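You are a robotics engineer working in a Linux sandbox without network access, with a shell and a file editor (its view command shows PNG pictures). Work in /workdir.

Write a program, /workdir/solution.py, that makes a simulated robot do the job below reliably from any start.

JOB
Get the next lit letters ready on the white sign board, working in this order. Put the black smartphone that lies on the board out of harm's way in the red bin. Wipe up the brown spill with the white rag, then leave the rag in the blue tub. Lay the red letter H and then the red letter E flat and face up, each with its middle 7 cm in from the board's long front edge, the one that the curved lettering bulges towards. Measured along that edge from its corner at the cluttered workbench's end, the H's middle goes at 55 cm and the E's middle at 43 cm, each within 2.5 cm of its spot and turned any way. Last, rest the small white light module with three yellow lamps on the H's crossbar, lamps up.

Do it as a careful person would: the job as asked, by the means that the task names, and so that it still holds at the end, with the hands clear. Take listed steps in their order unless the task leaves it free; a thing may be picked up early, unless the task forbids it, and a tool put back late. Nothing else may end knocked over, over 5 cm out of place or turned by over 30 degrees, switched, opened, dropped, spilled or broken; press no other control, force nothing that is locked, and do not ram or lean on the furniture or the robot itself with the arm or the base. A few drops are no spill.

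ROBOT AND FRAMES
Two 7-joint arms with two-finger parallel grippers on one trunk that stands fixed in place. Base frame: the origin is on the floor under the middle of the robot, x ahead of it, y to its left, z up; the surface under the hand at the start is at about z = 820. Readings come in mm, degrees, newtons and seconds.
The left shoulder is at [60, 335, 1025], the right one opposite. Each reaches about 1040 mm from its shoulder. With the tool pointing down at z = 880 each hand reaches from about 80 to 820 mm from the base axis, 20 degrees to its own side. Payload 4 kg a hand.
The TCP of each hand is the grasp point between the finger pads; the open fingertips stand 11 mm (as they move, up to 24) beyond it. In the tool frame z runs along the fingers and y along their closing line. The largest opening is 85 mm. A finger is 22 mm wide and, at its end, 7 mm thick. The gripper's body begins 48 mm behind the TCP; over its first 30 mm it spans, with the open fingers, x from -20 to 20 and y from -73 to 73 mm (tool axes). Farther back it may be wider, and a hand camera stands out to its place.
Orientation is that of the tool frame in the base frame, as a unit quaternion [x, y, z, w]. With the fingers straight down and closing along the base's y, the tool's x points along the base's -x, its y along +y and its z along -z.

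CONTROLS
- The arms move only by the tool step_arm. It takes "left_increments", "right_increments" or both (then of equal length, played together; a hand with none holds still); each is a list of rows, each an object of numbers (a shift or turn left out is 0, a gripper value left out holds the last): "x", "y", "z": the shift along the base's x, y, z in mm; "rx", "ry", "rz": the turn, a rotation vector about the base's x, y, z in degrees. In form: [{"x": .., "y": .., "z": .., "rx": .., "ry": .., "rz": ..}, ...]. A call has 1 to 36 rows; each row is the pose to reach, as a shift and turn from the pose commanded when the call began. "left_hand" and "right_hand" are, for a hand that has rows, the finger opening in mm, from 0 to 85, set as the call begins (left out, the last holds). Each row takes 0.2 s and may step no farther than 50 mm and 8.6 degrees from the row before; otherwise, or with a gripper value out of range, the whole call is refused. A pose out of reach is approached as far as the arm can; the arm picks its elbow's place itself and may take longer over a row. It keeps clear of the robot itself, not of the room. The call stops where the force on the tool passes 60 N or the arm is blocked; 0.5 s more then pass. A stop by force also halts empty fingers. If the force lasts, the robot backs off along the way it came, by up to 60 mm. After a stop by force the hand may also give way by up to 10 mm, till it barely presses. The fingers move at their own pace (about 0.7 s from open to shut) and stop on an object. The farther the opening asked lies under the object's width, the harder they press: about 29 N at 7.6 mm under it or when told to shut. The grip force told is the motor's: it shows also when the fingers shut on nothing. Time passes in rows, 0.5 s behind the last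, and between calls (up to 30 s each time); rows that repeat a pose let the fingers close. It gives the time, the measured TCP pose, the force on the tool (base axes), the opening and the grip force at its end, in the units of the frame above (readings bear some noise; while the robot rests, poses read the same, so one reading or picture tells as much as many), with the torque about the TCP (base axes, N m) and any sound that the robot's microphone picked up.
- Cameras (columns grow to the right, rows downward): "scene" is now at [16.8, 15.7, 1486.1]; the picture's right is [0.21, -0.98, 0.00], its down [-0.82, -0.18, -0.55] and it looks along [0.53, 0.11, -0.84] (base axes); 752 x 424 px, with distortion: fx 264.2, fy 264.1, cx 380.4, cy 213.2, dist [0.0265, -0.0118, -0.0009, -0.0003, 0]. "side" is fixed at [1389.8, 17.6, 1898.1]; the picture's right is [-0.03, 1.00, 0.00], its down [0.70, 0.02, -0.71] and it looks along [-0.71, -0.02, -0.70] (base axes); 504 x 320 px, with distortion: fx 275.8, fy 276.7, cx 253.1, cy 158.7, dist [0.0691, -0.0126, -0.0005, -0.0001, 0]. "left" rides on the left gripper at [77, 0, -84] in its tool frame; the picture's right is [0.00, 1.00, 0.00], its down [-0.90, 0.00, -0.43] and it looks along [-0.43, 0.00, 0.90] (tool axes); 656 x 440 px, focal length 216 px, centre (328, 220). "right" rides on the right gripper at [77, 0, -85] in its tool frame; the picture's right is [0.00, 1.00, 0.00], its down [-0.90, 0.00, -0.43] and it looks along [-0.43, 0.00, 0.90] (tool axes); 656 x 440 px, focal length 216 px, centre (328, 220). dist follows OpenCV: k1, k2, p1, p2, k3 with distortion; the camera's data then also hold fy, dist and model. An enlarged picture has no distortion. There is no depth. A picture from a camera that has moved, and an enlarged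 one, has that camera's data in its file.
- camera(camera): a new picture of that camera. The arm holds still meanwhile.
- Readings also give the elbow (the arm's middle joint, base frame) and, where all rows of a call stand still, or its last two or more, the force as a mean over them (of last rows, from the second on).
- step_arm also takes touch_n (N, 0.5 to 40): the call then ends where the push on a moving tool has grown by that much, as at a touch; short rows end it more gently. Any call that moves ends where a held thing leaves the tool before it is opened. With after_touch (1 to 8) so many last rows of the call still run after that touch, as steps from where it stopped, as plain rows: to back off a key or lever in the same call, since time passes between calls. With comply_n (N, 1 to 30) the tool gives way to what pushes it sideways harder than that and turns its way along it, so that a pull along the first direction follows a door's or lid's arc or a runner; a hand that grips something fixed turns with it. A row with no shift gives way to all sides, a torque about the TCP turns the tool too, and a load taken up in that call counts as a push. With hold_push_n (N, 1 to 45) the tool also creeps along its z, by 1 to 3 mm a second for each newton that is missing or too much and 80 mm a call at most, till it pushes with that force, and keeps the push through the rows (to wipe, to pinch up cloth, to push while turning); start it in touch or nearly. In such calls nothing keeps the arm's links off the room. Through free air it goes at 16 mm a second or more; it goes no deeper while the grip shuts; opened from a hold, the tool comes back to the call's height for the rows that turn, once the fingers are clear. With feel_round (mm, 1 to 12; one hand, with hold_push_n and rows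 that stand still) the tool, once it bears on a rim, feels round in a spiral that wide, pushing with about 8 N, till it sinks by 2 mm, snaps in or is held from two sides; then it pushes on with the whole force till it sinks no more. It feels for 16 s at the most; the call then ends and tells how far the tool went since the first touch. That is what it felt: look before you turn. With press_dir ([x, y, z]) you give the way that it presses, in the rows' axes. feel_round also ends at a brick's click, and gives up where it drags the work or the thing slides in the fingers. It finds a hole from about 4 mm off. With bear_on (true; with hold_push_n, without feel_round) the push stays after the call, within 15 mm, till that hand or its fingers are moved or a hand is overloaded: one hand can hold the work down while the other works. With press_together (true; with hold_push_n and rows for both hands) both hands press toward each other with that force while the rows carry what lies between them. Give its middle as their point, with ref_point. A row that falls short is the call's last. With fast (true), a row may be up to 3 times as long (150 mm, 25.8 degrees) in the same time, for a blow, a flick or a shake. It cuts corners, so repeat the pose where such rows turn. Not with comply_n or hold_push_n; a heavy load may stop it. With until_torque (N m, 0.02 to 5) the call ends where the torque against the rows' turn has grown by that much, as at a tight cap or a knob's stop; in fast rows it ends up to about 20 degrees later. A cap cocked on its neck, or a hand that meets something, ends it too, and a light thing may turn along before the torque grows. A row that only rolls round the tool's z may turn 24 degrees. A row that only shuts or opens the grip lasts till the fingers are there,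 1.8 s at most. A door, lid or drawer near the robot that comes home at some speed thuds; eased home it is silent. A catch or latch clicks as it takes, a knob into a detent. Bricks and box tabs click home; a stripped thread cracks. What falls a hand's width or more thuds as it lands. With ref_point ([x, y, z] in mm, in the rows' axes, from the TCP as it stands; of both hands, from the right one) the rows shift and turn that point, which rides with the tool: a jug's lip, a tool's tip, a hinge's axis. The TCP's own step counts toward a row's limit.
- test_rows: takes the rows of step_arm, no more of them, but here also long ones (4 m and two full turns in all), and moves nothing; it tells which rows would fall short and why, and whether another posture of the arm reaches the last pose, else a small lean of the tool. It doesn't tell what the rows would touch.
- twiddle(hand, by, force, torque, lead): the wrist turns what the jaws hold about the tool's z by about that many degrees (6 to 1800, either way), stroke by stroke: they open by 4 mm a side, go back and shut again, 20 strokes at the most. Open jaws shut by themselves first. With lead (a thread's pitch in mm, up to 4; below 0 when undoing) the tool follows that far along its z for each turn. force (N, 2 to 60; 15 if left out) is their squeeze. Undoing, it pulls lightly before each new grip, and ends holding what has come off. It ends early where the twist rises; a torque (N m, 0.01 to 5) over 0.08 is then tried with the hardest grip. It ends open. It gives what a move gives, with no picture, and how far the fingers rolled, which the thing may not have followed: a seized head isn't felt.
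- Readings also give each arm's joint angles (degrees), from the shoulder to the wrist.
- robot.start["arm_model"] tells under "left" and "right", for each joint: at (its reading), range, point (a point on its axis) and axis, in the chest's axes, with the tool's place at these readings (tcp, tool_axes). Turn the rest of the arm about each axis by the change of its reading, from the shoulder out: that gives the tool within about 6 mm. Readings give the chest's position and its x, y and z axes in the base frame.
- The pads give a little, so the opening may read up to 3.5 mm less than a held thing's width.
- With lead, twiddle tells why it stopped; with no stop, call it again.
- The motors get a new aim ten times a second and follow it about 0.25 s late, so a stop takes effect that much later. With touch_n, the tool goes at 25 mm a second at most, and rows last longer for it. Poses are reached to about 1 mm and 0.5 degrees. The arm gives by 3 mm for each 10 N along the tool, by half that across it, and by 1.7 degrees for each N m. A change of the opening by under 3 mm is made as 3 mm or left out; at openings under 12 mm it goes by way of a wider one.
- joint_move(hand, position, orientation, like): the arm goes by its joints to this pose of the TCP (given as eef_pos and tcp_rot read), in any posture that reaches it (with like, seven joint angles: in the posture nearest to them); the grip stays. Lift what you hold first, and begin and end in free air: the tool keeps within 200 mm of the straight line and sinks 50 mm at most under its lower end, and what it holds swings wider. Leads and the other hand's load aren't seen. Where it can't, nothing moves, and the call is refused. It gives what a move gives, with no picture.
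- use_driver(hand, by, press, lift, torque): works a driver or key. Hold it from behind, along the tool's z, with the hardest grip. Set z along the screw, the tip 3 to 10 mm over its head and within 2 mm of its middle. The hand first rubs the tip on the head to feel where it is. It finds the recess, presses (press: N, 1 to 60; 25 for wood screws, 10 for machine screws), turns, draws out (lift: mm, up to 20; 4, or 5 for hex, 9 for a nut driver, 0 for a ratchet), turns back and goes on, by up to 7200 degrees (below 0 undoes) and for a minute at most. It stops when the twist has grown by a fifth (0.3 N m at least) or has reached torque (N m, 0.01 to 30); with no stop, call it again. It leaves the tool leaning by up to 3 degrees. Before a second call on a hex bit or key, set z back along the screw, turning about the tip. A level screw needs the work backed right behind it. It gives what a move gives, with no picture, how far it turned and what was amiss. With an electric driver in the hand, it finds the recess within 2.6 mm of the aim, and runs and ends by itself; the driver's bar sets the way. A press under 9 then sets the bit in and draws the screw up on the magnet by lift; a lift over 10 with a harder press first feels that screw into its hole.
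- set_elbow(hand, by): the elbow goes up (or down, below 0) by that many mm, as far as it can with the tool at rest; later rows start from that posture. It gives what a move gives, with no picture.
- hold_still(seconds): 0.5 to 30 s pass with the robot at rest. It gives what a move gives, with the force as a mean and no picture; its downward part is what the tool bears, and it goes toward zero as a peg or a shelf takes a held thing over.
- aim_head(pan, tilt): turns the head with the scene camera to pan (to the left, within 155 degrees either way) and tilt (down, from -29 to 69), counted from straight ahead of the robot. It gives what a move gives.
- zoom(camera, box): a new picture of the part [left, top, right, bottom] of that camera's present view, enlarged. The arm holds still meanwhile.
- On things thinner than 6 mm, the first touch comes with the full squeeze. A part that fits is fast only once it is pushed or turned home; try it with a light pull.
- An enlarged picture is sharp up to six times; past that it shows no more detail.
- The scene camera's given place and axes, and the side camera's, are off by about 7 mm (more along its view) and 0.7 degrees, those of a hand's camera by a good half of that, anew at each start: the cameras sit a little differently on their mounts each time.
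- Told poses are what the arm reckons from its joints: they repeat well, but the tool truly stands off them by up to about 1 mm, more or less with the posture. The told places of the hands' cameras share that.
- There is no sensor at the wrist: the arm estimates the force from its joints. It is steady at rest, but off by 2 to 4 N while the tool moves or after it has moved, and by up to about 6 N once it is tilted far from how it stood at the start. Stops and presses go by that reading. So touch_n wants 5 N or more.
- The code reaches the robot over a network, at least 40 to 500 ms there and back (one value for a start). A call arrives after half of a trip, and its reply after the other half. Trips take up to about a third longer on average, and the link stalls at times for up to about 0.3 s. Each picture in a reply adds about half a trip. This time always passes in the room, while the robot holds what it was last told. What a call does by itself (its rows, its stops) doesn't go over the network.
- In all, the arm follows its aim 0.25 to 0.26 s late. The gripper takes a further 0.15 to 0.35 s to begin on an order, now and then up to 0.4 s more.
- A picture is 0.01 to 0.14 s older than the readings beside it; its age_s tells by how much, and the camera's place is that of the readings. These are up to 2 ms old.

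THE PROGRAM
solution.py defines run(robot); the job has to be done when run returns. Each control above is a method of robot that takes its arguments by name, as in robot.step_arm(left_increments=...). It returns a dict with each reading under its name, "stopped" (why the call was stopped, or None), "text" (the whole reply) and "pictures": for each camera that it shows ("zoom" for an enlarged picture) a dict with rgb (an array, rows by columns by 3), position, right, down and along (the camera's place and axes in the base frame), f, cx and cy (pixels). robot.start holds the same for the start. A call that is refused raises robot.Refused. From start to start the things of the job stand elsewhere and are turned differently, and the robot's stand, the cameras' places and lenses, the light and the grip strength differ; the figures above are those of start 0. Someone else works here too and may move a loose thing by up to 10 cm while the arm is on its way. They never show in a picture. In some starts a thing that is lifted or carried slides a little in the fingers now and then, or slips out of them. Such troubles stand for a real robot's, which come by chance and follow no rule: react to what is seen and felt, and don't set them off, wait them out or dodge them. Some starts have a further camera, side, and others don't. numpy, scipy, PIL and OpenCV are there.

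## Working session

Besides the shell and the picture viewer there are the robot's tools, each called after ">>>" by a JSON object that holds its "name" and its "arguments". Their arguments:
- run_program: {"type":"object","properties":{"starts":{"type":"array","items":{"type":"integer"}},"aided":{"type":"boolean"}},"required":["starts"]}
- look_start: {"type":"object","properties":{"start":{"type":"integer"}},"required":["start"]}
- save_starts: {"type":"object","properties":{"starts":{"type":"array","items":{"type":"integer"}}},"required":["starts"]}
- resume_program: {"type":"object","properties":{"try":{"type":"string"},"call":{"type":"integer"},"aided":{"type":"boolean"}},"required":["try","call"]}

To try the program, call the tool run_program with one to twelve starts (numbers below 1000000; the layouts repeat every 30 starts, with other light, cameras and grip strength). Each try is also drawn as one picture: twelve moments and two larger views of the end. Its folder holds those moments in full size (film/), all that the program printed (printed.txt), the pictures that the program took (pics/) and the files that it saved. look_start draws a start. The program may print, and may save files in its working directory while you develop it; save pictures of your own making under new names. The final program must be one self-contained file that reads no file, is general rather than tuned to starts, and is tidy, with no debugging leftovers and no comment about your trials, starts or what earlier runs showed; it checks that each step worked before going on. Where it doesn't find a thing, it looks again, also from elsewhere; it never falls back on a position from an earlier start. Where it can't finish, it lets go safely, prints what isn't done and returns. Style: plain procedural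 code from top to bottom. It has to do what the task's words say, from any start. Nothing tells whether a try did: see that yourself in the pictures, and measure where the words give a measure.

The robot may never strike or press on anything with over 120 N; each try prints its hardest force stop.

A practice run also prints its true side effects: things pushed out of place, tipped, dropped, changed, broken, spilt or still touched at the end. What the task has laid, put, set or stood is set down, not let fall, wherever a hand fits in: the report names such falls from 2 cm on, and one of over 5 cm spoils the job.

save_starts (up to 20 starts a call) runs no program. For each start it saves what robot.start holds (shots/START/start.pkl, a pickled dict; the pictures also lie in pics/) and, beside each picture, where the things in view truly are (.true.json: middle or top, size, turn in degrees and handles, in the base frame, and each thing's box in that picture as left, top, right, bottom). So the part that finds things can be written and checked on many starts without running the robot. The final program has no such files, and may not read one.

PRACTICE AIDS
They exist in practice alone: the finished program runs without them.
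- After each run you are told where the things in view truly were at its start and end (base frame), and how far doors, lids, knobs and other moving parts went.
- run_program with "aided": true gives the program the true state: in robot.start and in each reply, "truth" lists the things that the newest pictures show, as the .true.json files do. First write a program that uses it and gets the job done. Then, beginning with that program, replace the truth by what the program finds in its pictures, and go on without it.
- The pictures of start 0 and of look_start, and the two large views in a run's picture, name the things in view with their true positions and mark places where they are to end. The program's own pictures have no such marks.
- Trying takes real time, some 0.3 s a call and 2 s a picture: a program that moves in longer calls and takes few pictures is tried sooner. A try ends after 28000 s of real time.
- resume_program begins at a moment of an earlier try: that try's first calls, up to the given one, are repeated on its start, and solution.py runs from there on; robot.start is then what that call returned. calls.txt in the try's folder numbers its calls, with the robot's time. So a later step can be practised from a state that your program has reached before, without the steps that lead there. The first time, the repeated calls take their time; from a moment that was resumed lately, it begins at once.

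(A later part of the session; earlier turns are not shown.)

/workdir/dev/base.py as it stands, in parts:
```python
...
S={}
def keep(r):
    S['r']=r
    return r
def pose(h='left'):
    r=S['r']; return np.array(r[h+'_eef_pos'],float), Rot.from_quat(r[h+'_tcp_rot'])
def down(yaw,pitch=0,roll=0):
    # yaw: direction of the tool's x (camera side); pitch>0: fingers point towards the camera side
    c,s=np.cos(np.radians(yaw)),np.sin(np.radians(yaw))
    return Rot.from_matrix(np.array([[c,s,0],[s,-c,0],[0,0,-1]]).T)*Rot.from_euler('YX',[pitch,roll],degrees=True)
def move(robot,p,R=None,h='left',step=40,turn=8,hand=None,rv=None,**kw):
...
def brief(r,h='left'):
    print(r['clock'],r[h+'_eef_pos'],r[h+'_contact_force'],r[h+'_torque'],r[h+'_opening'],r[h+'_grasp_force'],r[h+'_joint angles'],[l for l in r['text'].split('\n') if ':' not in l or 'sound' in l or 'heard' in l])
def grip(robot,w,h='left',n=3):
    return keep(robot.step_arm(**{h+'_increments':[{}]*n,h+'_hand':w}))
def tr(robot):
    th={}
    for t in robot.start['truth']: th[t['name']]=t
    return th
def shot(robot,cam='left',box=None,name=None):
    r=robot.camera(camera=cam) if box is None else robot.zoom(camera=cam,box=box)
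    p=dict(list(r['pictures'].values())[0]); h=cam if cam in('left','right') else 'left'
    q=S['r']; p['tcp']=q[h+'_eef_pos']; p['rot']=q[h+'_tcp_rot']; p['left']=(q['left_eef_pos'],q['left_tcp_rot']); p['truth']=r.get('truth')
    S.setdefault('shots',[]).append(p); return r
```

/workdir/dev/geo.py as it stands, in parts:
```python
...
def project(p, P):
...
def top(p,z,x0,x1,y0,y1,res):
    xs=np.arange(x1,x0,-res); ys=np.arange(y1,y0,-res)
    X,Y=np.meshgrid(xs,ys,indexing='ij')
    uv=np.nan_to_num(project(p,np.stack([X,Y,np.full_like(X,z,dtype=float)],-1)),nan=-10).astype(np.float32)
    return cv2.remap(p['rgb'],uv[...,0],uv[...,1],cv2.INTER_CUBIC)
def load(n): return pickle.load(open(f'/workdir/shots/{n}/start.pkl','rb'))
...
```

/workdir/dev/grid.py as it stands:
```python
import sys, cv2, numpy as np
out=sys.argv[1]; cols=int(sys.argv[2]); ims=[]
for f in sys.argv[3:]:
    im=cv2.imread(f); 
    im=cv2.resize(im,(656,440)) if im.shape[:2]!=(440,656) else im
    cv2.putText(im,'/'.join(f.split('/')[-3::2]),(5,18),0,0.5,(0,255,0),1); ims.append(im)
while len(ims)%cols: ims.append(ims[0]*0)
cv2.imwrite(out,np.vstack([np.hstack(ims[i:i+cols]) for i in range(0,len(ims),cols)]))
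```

View /workdir/dev/m1.png

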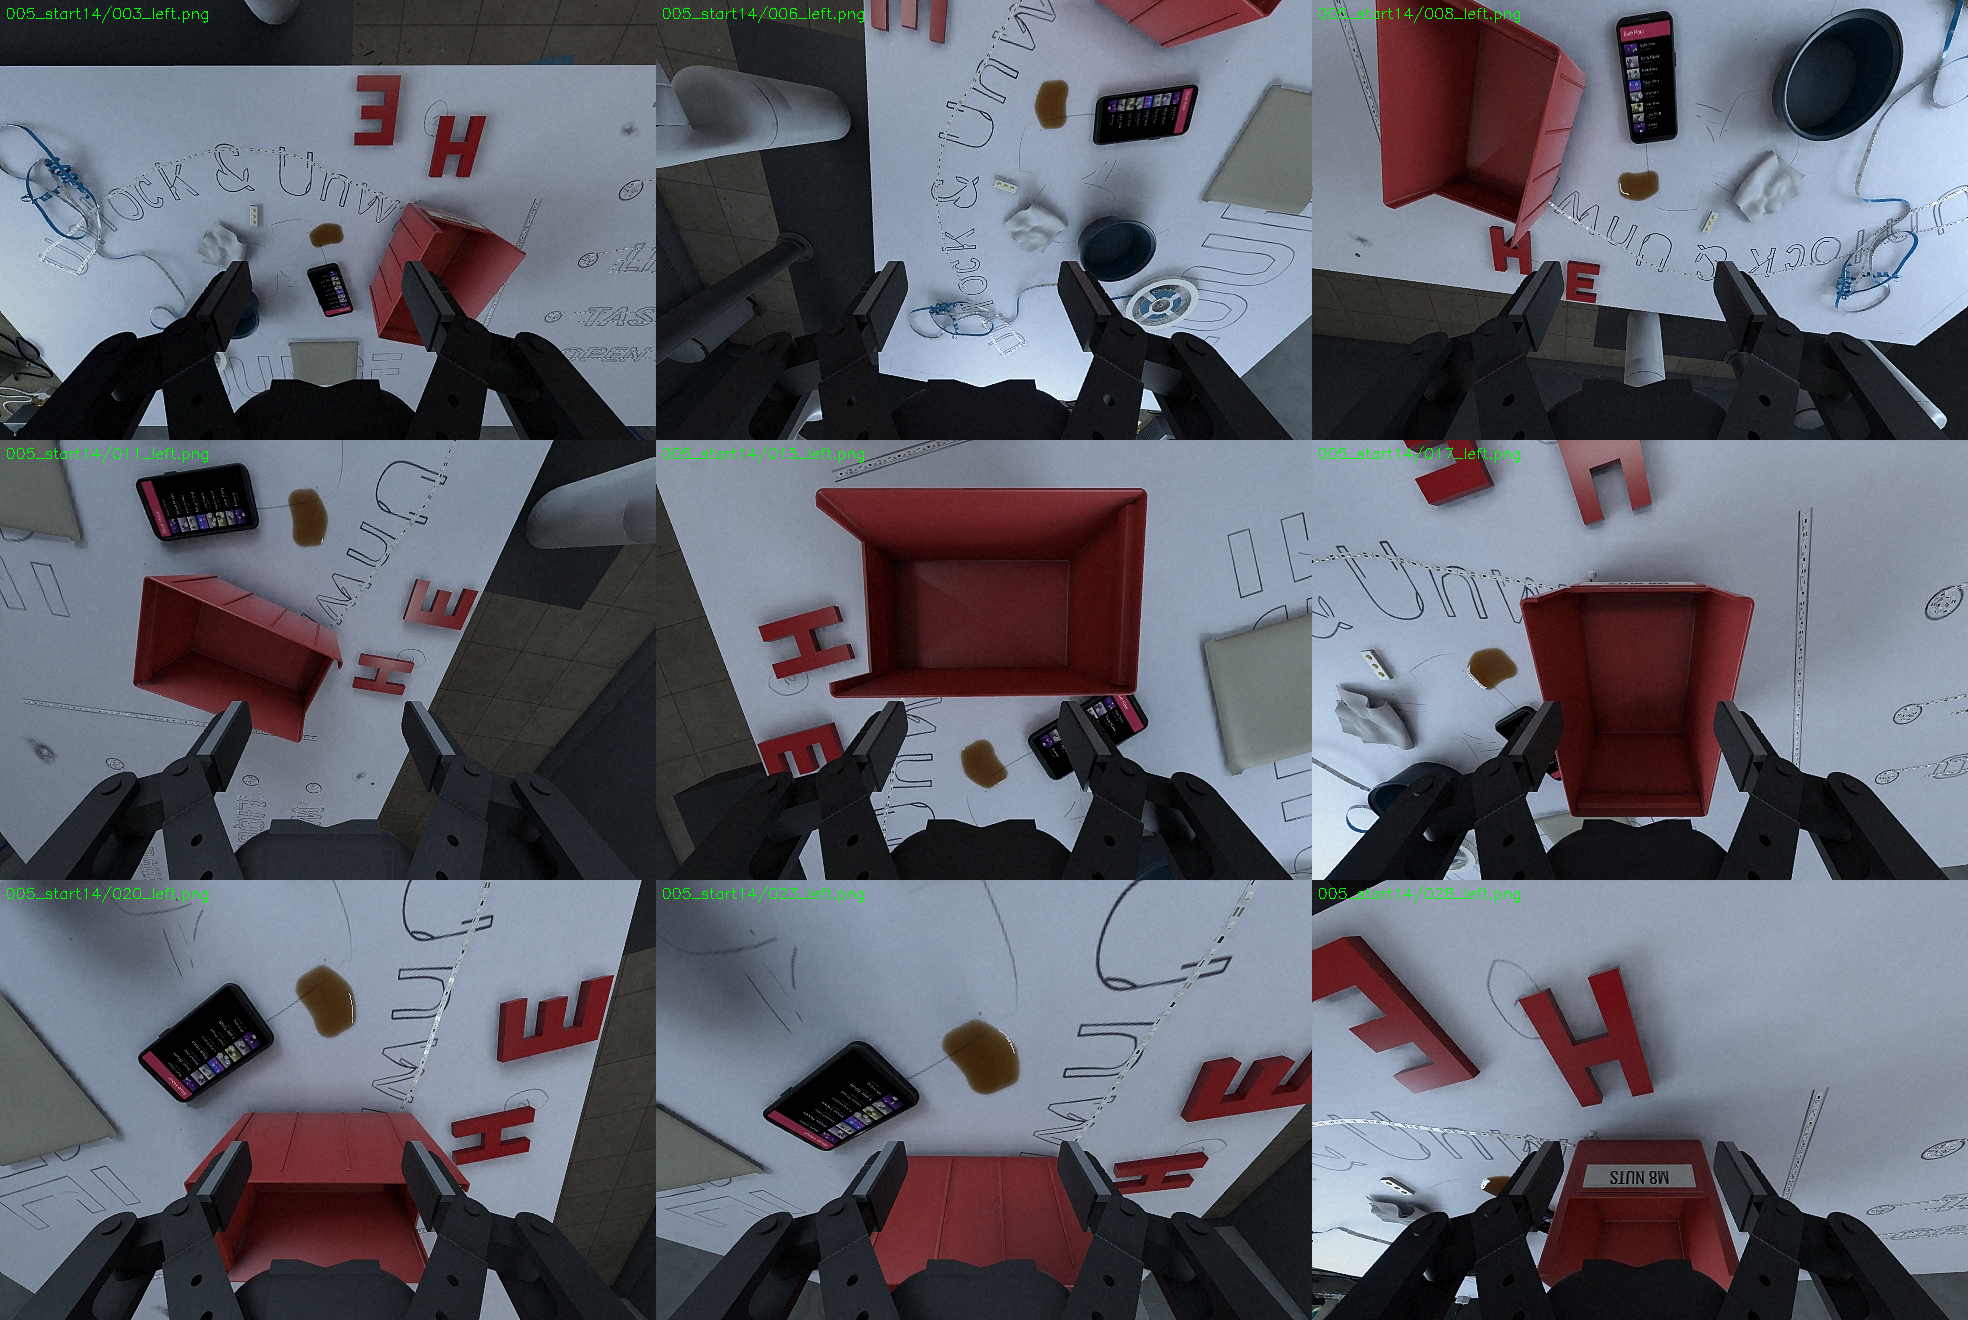

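View /workdir/dev/m2.png

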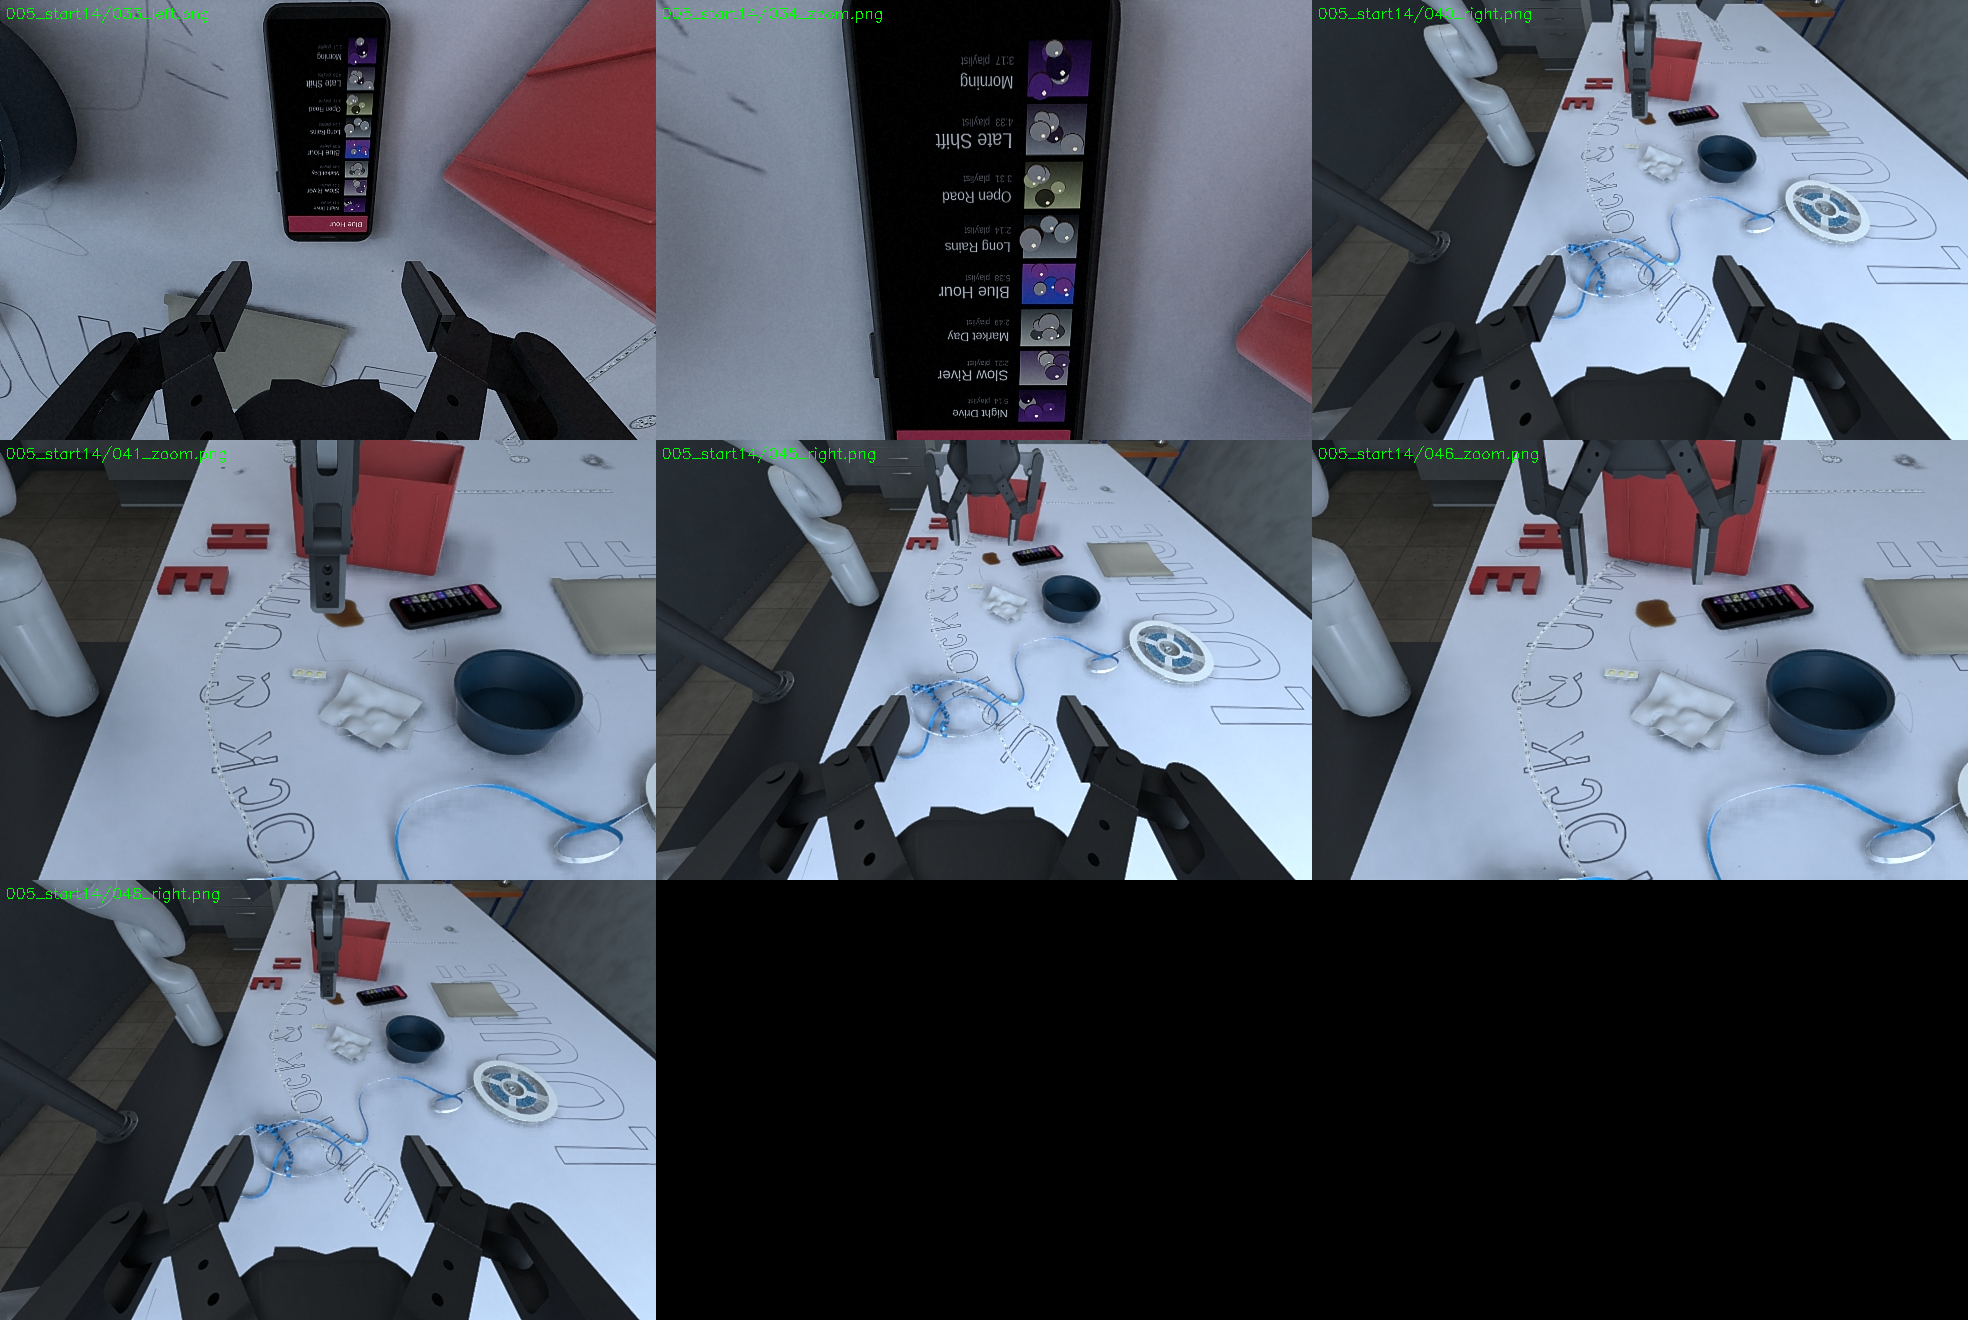

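```bash
cd /workdir/dev; cat > calib.py <<'E'
from geo import *
from scipy.spatial.transform import Rotation as Rot
from scipy.optimize import least_squares
import time
def corrected(p,x):
    A=np.array([p['right'],p['down'],p['along']]).T
    B=A@Rot.from_rotvec(x[3:6],degrees=True).as_matrix()
    return dict(p,position=p['position']+A@x[:3],right=B[:,0],down=B[:,1],along=B[:,2],f=p['f']*(1+x[7]/100 if len(x)>7 else 1))
def rays(p,uv):
    uv=np.asarray(uv,float)
    return ((uv[...,0:1]-p['cx'])/p['f'])*p['right']+((uv[...,1:2]-p['cy'])/p['f'])*p['down']+p['along']
def ground(p,uv,z):
    d=rays(p,uv); return p['position']+d*((z-p['position'][2])/d[...,2:3])
def calibrate(pics,z0=820,usef=False):
    x=np.zeros(8); x0,x1,y0,y1=150,950,-200,950; res=1.25
    for search in (16,4):
        views=[]
        for p in pics:
            q=corrected(p,x); z=z0+x[6]
            g=cv2.cvtColor(p['rgb'],cv2.COLOR_RGB2GRAY).astype(np.float32)
            bg=cv2.GaussianBlur(cv2.morphologyEx(cv2.GaussianBlur(g,(0,0),0.8),cv2.MORPH_CLOSE,np.ones((7,7))),(0,0),2)
            c=p['rgb'].astype(np.float32); c=cv2.GaussianBlur(c,(0,0),2)
            ok=((bg>0.5*np.percentile(bg,80))&(c[...,0]<1.25*c[...,1])).astype(np.uint8)
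            ok=cv2.erode(ok,np.ones((7,7)),borderValue=0)
            line=1-g/(bg+1)
            t=top(dict(q,rgb=line),z,x0,x1,y0,y1,res); m=top(dict(q,rgb=ok.astype(np.float32)),z,x0,x1,y0,y1,res)>0.9
            X,Y=np.meshgrid(np.arange(x1,x0,-res),np.arange(y1,y0,-res),indexing='ij')
            m&=np.hypot(X-q['position'][0],Y-q['position'][1])<1.2*(q['position'][2]-z)
            views.append((q,cv2.GaussianBlur(t*m,(0,0),1.2),cv2.erode(m.astype(np.uint8),np.ones((25,25)),borderValue=0)))
        M=[]; H=16
        for i in range(len(views)):
            for j in range(i+1,len(views)):
                a,b=views[i],views[j]; m=a[2]&b[2]
                pts=cv2.goodFeaturesToTrack(a[1],80,0.05,14,mask=m,blockSize=15)
                if pts is None: continue
                A,B=[],[]
                for u,v in pts[:,0].astype(int):
                    W=H+search
                    if min(u,v)<W or v+W>=m.shape[0] or u+W>=m.shape[1]: continue
                    r=cv2.matchTemplate(b[1][v-W:v+W+1,u-W:u+W+1],a[1][v-H:v+H+1,u-H:u+H+1],cv2.TM_CCOEFF_NORMED)
                    _,s,_,(c,k)=cv2.minMaxLoc(r)
                    if s<0.7 or min(c,k)==0 or max(c,k)==2*search: continue
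                    du=c-search+0.5*(r[k,c-1]-r[k,c+1])/(r[k,c-1]-2*s+r[k,c+1]); dv=k-search+0.5*(r[k-1,c]-r[k+1,c])/(r[k-1,c]-2*s+r[k+1,c])
                    A.append([x1-v*res,y1-u*res,z]); B.append([x1-(v+dv)*res,y1-(u+du)*res,z])
                if A: M.append((i,j,project(a[0],np.array(A)),project(b[0],np.array(B))))
        def resid(x):
            qs=[corrected(p,x) for p in pics]
            e=[(ground(qs[i],a,z0+x[6])-ground(qs[j],b,z0+x[6]))[:,:2].ravel() for i,j,a,b in M]
            return np.concatenate(e+[x/np.array([5,5,8,.6,.6,.6,3,1 if usef else 1e-3])*0.5])
        r=least_squares(resid,x,loss='soft_l1' if search>5 else 'cauchy',f_scale=0.5); x=r.x
        print(search,[len(m[2]) for m in M],np.round(x,2),'med',np.median(abs(r.fun)).round(2))
    return x
if __name__=='__main__':
    P=pickle.load(open('../runs/005_start14/shots14.pkl','rb'))
    t=time.time(); x=calibrate(P[:4]); print(time.time()-t)
    calibrate(P[:4],usef=True); calibrate(P[:10]); calibrate(P[:10],usef=True); calibrate(P[:3])
E
python3 calib.py
```

```text
16 [54, 41, 18, 40, 15, 19] [ 1.42 -1.09 -0.38  0.31  0.01 -0.02 -1.11  0.  ] med 0.2
4 [52, 39, 19, 38, 17, 19] [ 1.51 -1.04 -0.27  0.32 -0.   -0.02 -1.48  0.  ] med 0.12
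0.6988489627838135
16 [54, 41, 18, 40, 15, 19] [ 1.52 -2.15 -2.89  0.2  -0.01 -0.02 -1.71  0.84] med 0.19
4 [53, 42, 20, 40, 17, 18] [ 1.65 -2.19 -1.41  0.23 -0.02 -0.03 -2.57  0.59] med 0.15
16 [54, 41, 18, 8, 13, 14, 13, 6, 3, 40, 15, 6, 11, 13, 12, 5, 19, 4, 13, 16, 10, 7, 7, 10, 15, 10, 4, 1, 4, 4, 4, 3, 2, 10, 8, 9, 1, 4, 4] [ 1.07 -0.33 -1.42  0.35  0.04 -0.02 -0.11 -0.  ] med 0.25
4 [52, 40, 20, 6, 14, 16, 13, 5, 2, 39, 16, 4, 11, 13, 12, 7, 19, 4, 13, 16, 10, 6, 6, 10, 16, 9, 4, 4, 4, 4, 4, 10, 9, 10, 2, 5, 5] [ 1.13 -0.35 -1.55  0.33  0.03 -0.   -0.11 -0.  ] med 0.18
16 [54, 41, 18, 8, 13, 14, 13, 6, 3, 40, 15, 6, 11, 13, 12, 5, 19, 4, 13, 16, 10, 7, 7, 10, 15, 10, 4, 1, 4, 4, 4, 3, 2, 10, 8, 9, 1, 4, 4] [ 1.06 -0.32 -1.34  0.35  0.04 -0.02 -0.09 -0.03] med 0.25
4 [53, 39, 20, 6, 13, 16, 12, 4, 2, 38, 16, 4, 11, 13, 12, 7, 19, 4, 13, 16, 10, 6, 6, 10, 16, 9, 5, 4, 4, 4, 4, 10, 8, 10, 1, 5, 5] [ 1.1  -0.33 -1.56  0.34  0.04 -0.   -0.1  -0.  ] med 0.18
16 [54, 41, 40] [ 1.61 -0.38 -0.88  0.35 -0.02  0.01 -0.14  0.  ] med 0.25
4 [55, 41, 38] [ 1.78 -0.14 -1.19  0.36 -0.04  0.03 -0.18  0.  ] med 0.14
```

```bash
cd /workdir/dev; cat > binmeas.py <<'E'
from calib import *
P=pickle.load(open('../runs/005_start14/shots14.pkl','rb'))
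x=np.array([1.13,-0.35,-1.55,0.33,0.03,0,0,0])
Q=[corrected(p,x) for p in P]
a=np.radians(165); U=np.array([[np.cos(a),np.sin(a),0],[-np.sin(a),np.cos(a),0],[0,0,1]]); c=np.array([525,614,820.])
# zoom convention
z=P[10]; n=P[9]
for off in (0,0.5):
    H=np.array([[z['f']/n['f'],0,z['cx']-off-(n['cx']-off)*z['f']/n['f']],[0,z['f']/n['f'],z['cy']-off-(n['cy']-off)*z['f']/n['f']]])
    w=cv2.warpAffine(n['rgb'],H,(656,440),flags=cv2.INTER_CUBIC)
    print(off,cv2.phaseCorrelate(w[20:-20,20:-20,1].astype(float),z['rgb'][20:-20,20:-20,1].astype(float),cv2.createHanningWindow((616,400),cv2.CV_64F)))
ims=[]
for k,box in [(4,(130,20,530,290)),(5,(130,120,530,390)),(2,(10,0,410,270)),(3,(50,80,450,350))]:
    im=P[k]['rgb'][box[1]:box[3],box[0]:box[2],::-1].astype(float)
    im=(255*(im/200).clip(0,1)**0.6).astype(np.uint8)
    im=cv2.resize(im,None,fx=2.5,fy=2.5,interpolation=cv2.INTER_CUBIC)
    def draw(pts,col):
        uv=(project(Q[k],c+np.array(pts,float)@U)-box[:2]+0.5)*2.5-0.5
        cv2.polylines(im,[np.round(uv*8).astype(np.int32)],True,col,1,cv2.LINE_AA,3)
    draw([(117.5,75,126),(117.5,-75,126),(-117.5,-75,126),(-117.5,75,126)],(0,255,0))
    draw([(110,70,0),(110,-70,0),(-110,-70,0),(-110,70,0)],(255,255,0))
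    draw([(115,72,75),(115,-72,75)],(0,255,255))
    ims.append(im)
cv2.imwrite('m1.png',np.vstack([np.hstack(ims[:2]),np.hstack(ims[2:])]))
E
python3 binmeas.py
```

```text
0 ((0.9618365796562784, 0.7432862563443621), 0.9794198170961372)
0.5 ((0.21460068026055978, 0.22648681558573003), 0.9496483052386956)
```

View /workdir/dev/m1.png

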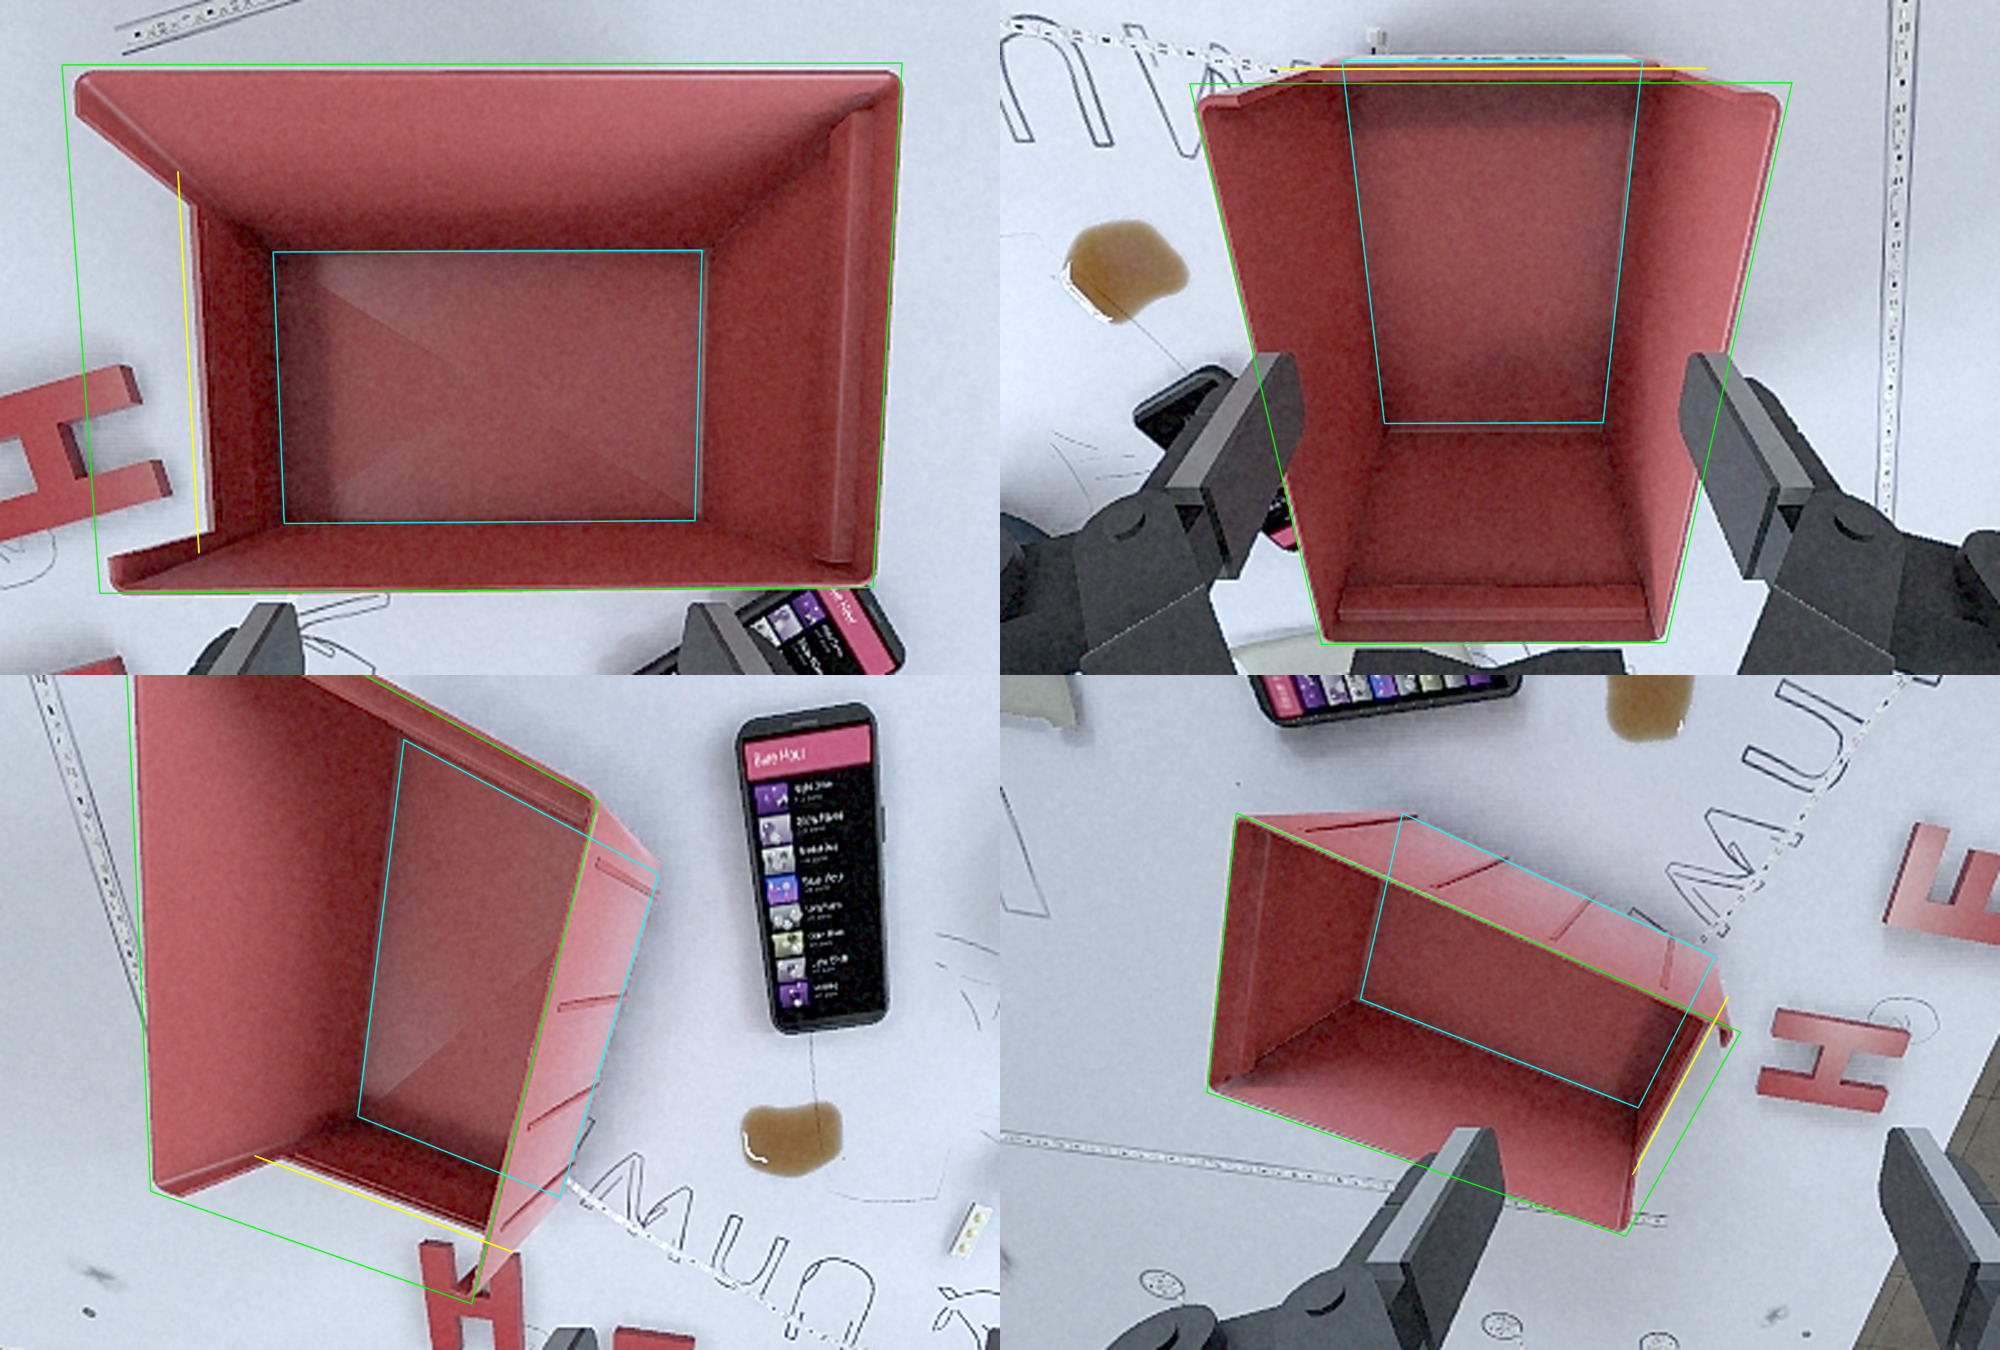

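```bash
cd /workdir; cat dev/base.py > solution.py; cat >> solution.py <<'E'
def unit(a): return np.array([np.cos(np.radians(a)),np.sin(np.radians(a)),0])
def run(robot):
    keep(robot.start)
    th=tr(robot)
    r=move(robot,[330,-330,1150],h='right')
    p=np.array(th['black smartphone']['centre']); y=th['black smartphone']['yaw']+90
    g=p-10*unit(y)
    move(robot,[500,400,1050],down(y))
    move(robot,[g[0],g[1],870],down(y))
    move(robot,[g[0],g[1],838],down(y),step=10); brief(S['r'])
    brief(grip(robot,60,n=6))
    move(robot,[g[0],g[1],1000],down(y)); brief(keep(robot.hold_still(seconds=1))); shot(robot)
    b=th['parts bin']; c=np.array(b['centre']); f=b['yaw']-90+180
    g=c-10*unit(f)
    move(robot,[g[0],g[1],1000],down(f)); shot(robot)
    r=move(robot,[g[0],g[1],835],down(f),step=5,touch_n=7); brief(r); shot(robot); 
    robot.zoom(camera='side',box=[330,120,504,260])
    brief(grip(robot,78,n=6)); shot(robot)
    p,R=pose()
    r=move(robot,[p[0],p[1],1000],down(f),step=10); brief(r); shot(robot); 
E
```

```text
(no output)
```

>>> {"name": "run_program", "arguments": {"starts": [14], "aided": true}}

```text
start 14: the program ran to its end; ended at 38 s after 17 calls; force stops 0; side effects: phone was dropped, not set down; black smartphone was let fall 6 cm into its place; picture: runs/006_start14/film.png
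truly, at the start (base frame, mm): black smartphone middle [621.0, 427.0, 825.0], turned -73.0 degrees; parts bin middle [525.0, 614.0, 883.0], turned -105.0 degrees; white rag middle [505.0, 198.0, 827.0], its own corners [[437.0, 193.0, 822.0], [458.0, 168.0, 821.0], [540.0, 141.0, 821.0], [508.0, 139.0, 827.0]], 52% lying open; blue plastic tub middle [661.0, 193.0, 843.0], turned 96.0 degrees; red letter h middle [297.0, 640.0, 825.0], turned -90.0 degrees; sign board top [590.0, 250.0, 820.0], turned -90.0 degrees; red letter e middle [242.0, 497.0, 825.0], turned -90.0 degrees; light module middle [426.0, 273.0, 822.0], turned 172.0 degrees; curled blue liner scrap middle [355.0, -69.0, 834.0], its own corners [[388.0, -142.0, 837.0], [385.0, -39.0, 829.0], [389.0, -37.0, 827.0], [388.0, -137.0, 837.0]], 66% lying open; self-adhesive light strip middle [484.0, -40.0, 829.0], its own corners [[452.0, -45.0, 821.0], [831.0, 95.0, 823.0], [831.0, 95.0, 829.0], [451.0, -50.0, 821.0]], 98% lying open; blue backing liner middle [485.0, -40.0, 829.0], its own corners [[412.0, -29.0, 826.0], [830.0, 96.0, 823.0], [830.0, 96.0, 829.0], [411.0, -33.0, 822.0]], 99% lying open
truly, at the end (base frame, mm): black smartphone middle [622.0, 426.0, 825.0], turned -75.0 degrees; parts bin middle [525.0, 614.0, 883.0], turned -105.0 degrees; white rag middle [505.0, 198.0, 827.0], its own corners [[437.0, 193.0, 822.0], [458.0, 168.0, 821.0], [540.0, 141.0, 821.0], [508.0, 139.0, 827.0]], 52% lying open; blue plastic tub middle [661.0, 193.0, 843.0], turned 96.0 degrees; red letter h middle [297.0, 640.0, 825.0], turned -90.0 degrees; sign board top [590.0, 250.0, 820.0], turned -90.0 degrees; red letter e middle [242.0, 497.0, 825.0], turned -90.0 degrees; light module middle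 [426.0, 273.0, 822.0], turned 172.0 degrees; curled blue liner scrap middle [355.0, -69.0, 834.0], its own corners [[388.0, -142.0, 837.0], [385.0, -39.0, 829.0], [389.0, -37.0, 827.0], [388.0, -137.0, 837.0]], 66% lying open
12.2 [611.2, 424.1, 838.9] [-0.1, -0.1, -0.1] [0.04, -0.1, 0.06] 85.1 0.0 [-16.2, 45.8, -11.6, 78.2, 9.9, 57.0, -14.4] []
14.7 [611.1, 424.2, 839.3] [-0.8, -0.6, 2.9] [0.19, 0.35, 0.03] 74.0 24.5 [-16.2, 45.7, -11.6, 78.3, 9.8, 56.9, -14.3] []
MOVE [ 611.  424. 1000.] stopped in row 5 (left hand): the held thing left the tool; the commanded pose is now the measured one
18.1 [610.9, 424.1, 978.0] [-0.2, 0.7, 0.7] [-0.05, -0.02, 0.04] 60.3 0.0 [-16.7, 38.0, -13.5, 66.0, 8.5, 77.0, -12.9] []
MOVE [515. 617. 835.] stopped in row 33 (left hand): the force on the tool changed by as much as was asked; the commanded pose now lies on the row's line, as far along as the tool got
29.1 [516.7, 615.8, 843.7] [-0.1, -1.5, 1.8] [0.14, 0.05, 0.05] 60.3 0.0 [-42.3, 43.8, -17.6, 83.0, 14.6, 55.2, 36.1] []
33.2 [515.9, 615.7, 843.9] [0.2, -2.0, 0.3] [0.27, 0.04, 0.07] 77.7 0.0 [-42.4, 43.7, -17.7, 83.2, 14.6, 55.1, 36.2] []
37.5 [515.6, 615.9, 999.5] [-0.1, 0.6, -1.2] [-0.05, -0.14, -0.09] 78.4 0.0 [-42.3, 34.9, -18.9, 68.4, 10.9, 78.5, 39.5] []
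```

View /workdir/runs/006_start14/film.png

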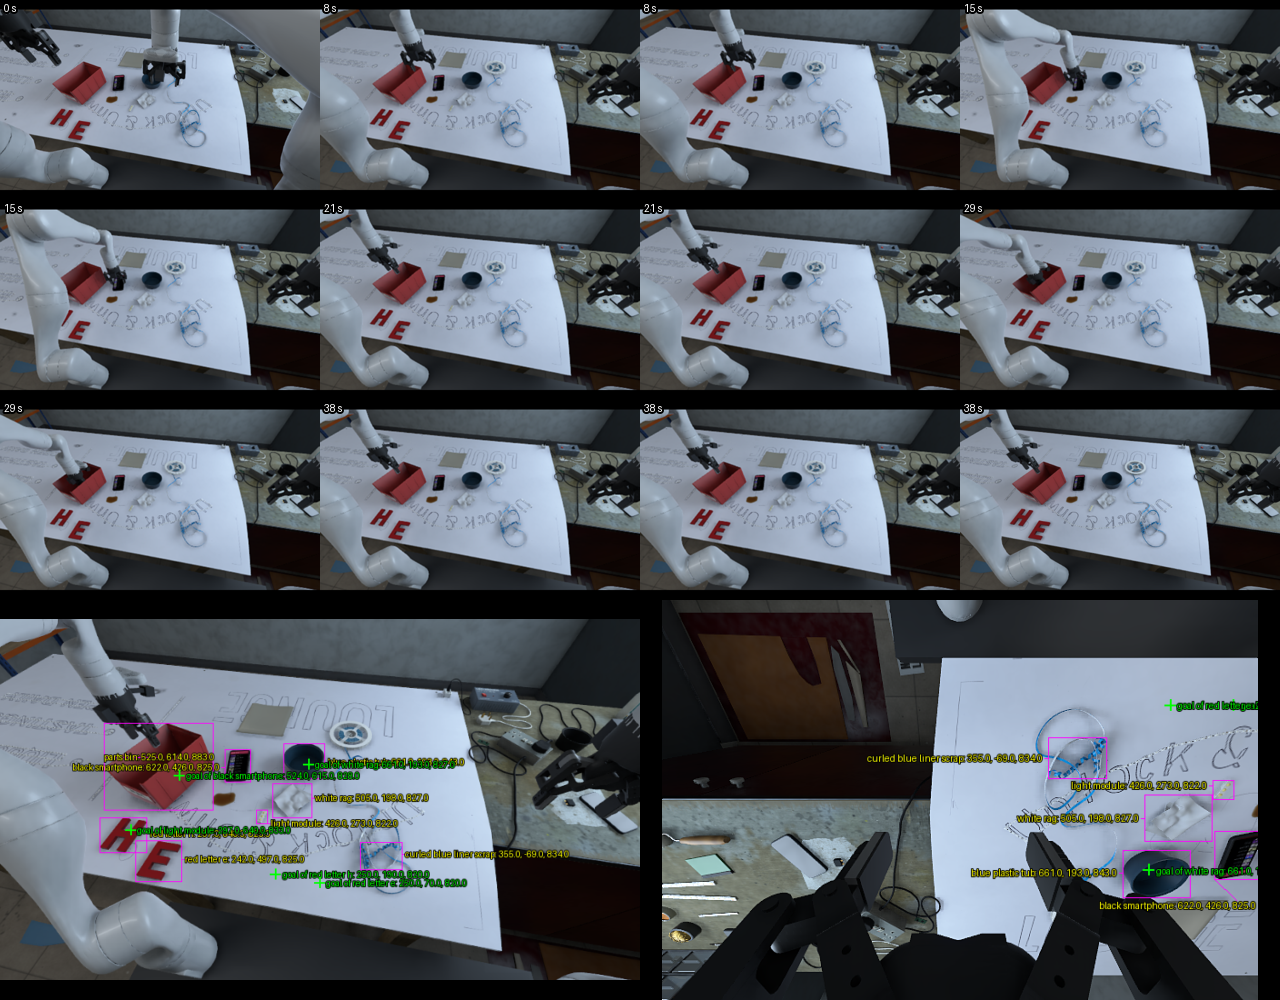

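```bash
cd /workdir; cat runs/006_start14/calls.txt;  python3 dev/grid.py dev/m1.png 3 $(ls runs/006_start14/pics/*.png | grep -v 000_ )
```

```text
1 2.8 s step_arm
2 7.9 s step_arm
3 10.6 s step_arm
4 12.2 s step_arm
5 14.7 s step_arm
6 16.4 s step_arm
7 18.1 s hold_still
8 18.4 s camera
9 21.2 s step_arm
10 21.5 s camera
11 29.1 s step_arm
12 29.3 s camera
13 29.7 s zoom
14 33.2 s step_arm
15 33.5 s camera
16 37.5 s step_arm
17 37.8 s camera
```

View /workdir/dev/m1.png

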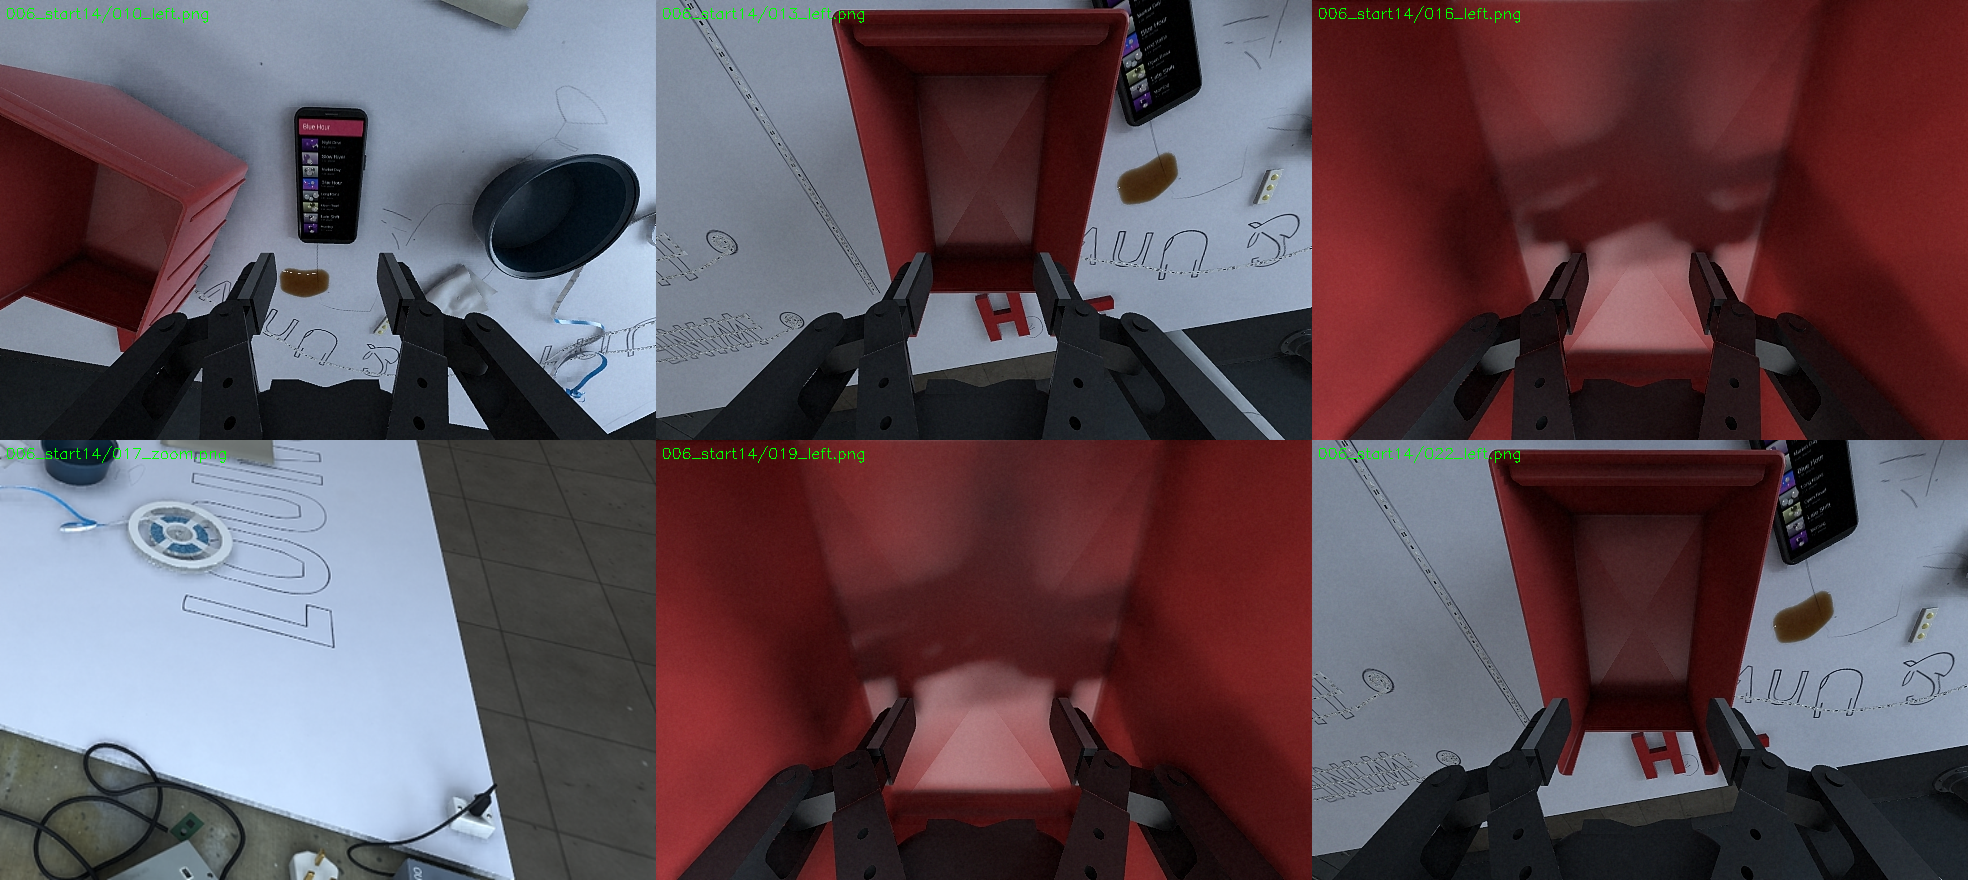

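```bash
cd /workdir; cat dev/base.py > solution.py; cat >> solution.py <<'E'
def unit(a): return np.array([np.cos(np.radians(a)),np.sin(np.radians(a)),0])
def ph(r):
    for t in r.get('truth',[]):
        if t['name'] in('black smartphone','parts bin'): print('   ',t['name'],t['centre'],t['yaw'],t['tilt'],t['foot_top_z'])
def run(robot):
    keep(robot.start)
    th=tr(robot)
    r=move(robot,[330,-330,1150],h='right')
    p=np.array(th['black smartphone']['centre']); y=th['black smartphone']['yaw']+90
    g=p-3*unit(y)
    move(robot,[500,400,1050],down(y))
    move(robot,[g[0],g[1],870],down(y))
    move(robot,[g[0],g[1],835.5],down(y),step=5); brief(S['r'])
    brief(grip(robot,0,n=6)); ph(shot(robot))
    move(robot,[g[0],g[1],850],down(y),step=3); brief(keep(robot.hold_still(seconds=2))); ph(shot(robot))
    move(robot,[g[0],g[1],1000],down(y),step=15); brief(keep(robot.hold_still(seconds=1))); ph(shot(robot))
    b=th['parts bin']; c=np.array(b['centre']); f=b['yaw']-90+180
    g=c-10*unit(f)
    move(robot,[g[0],g[1],1000],down(f),step=20); ph(shot(robot))
    r=move(robot,[g[0],g[1],835],down(f),step=5,touch_n=7); brief(r); ph(shot(robot))
    brief(grip(robot,77,n=6)); shot(robot)
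    p,R=pose()
    r=move(robot,[p[0],p[1],1000],down(f),step=10); brief(r); ph(shot(robot))
E
```

```text
(no output)
```

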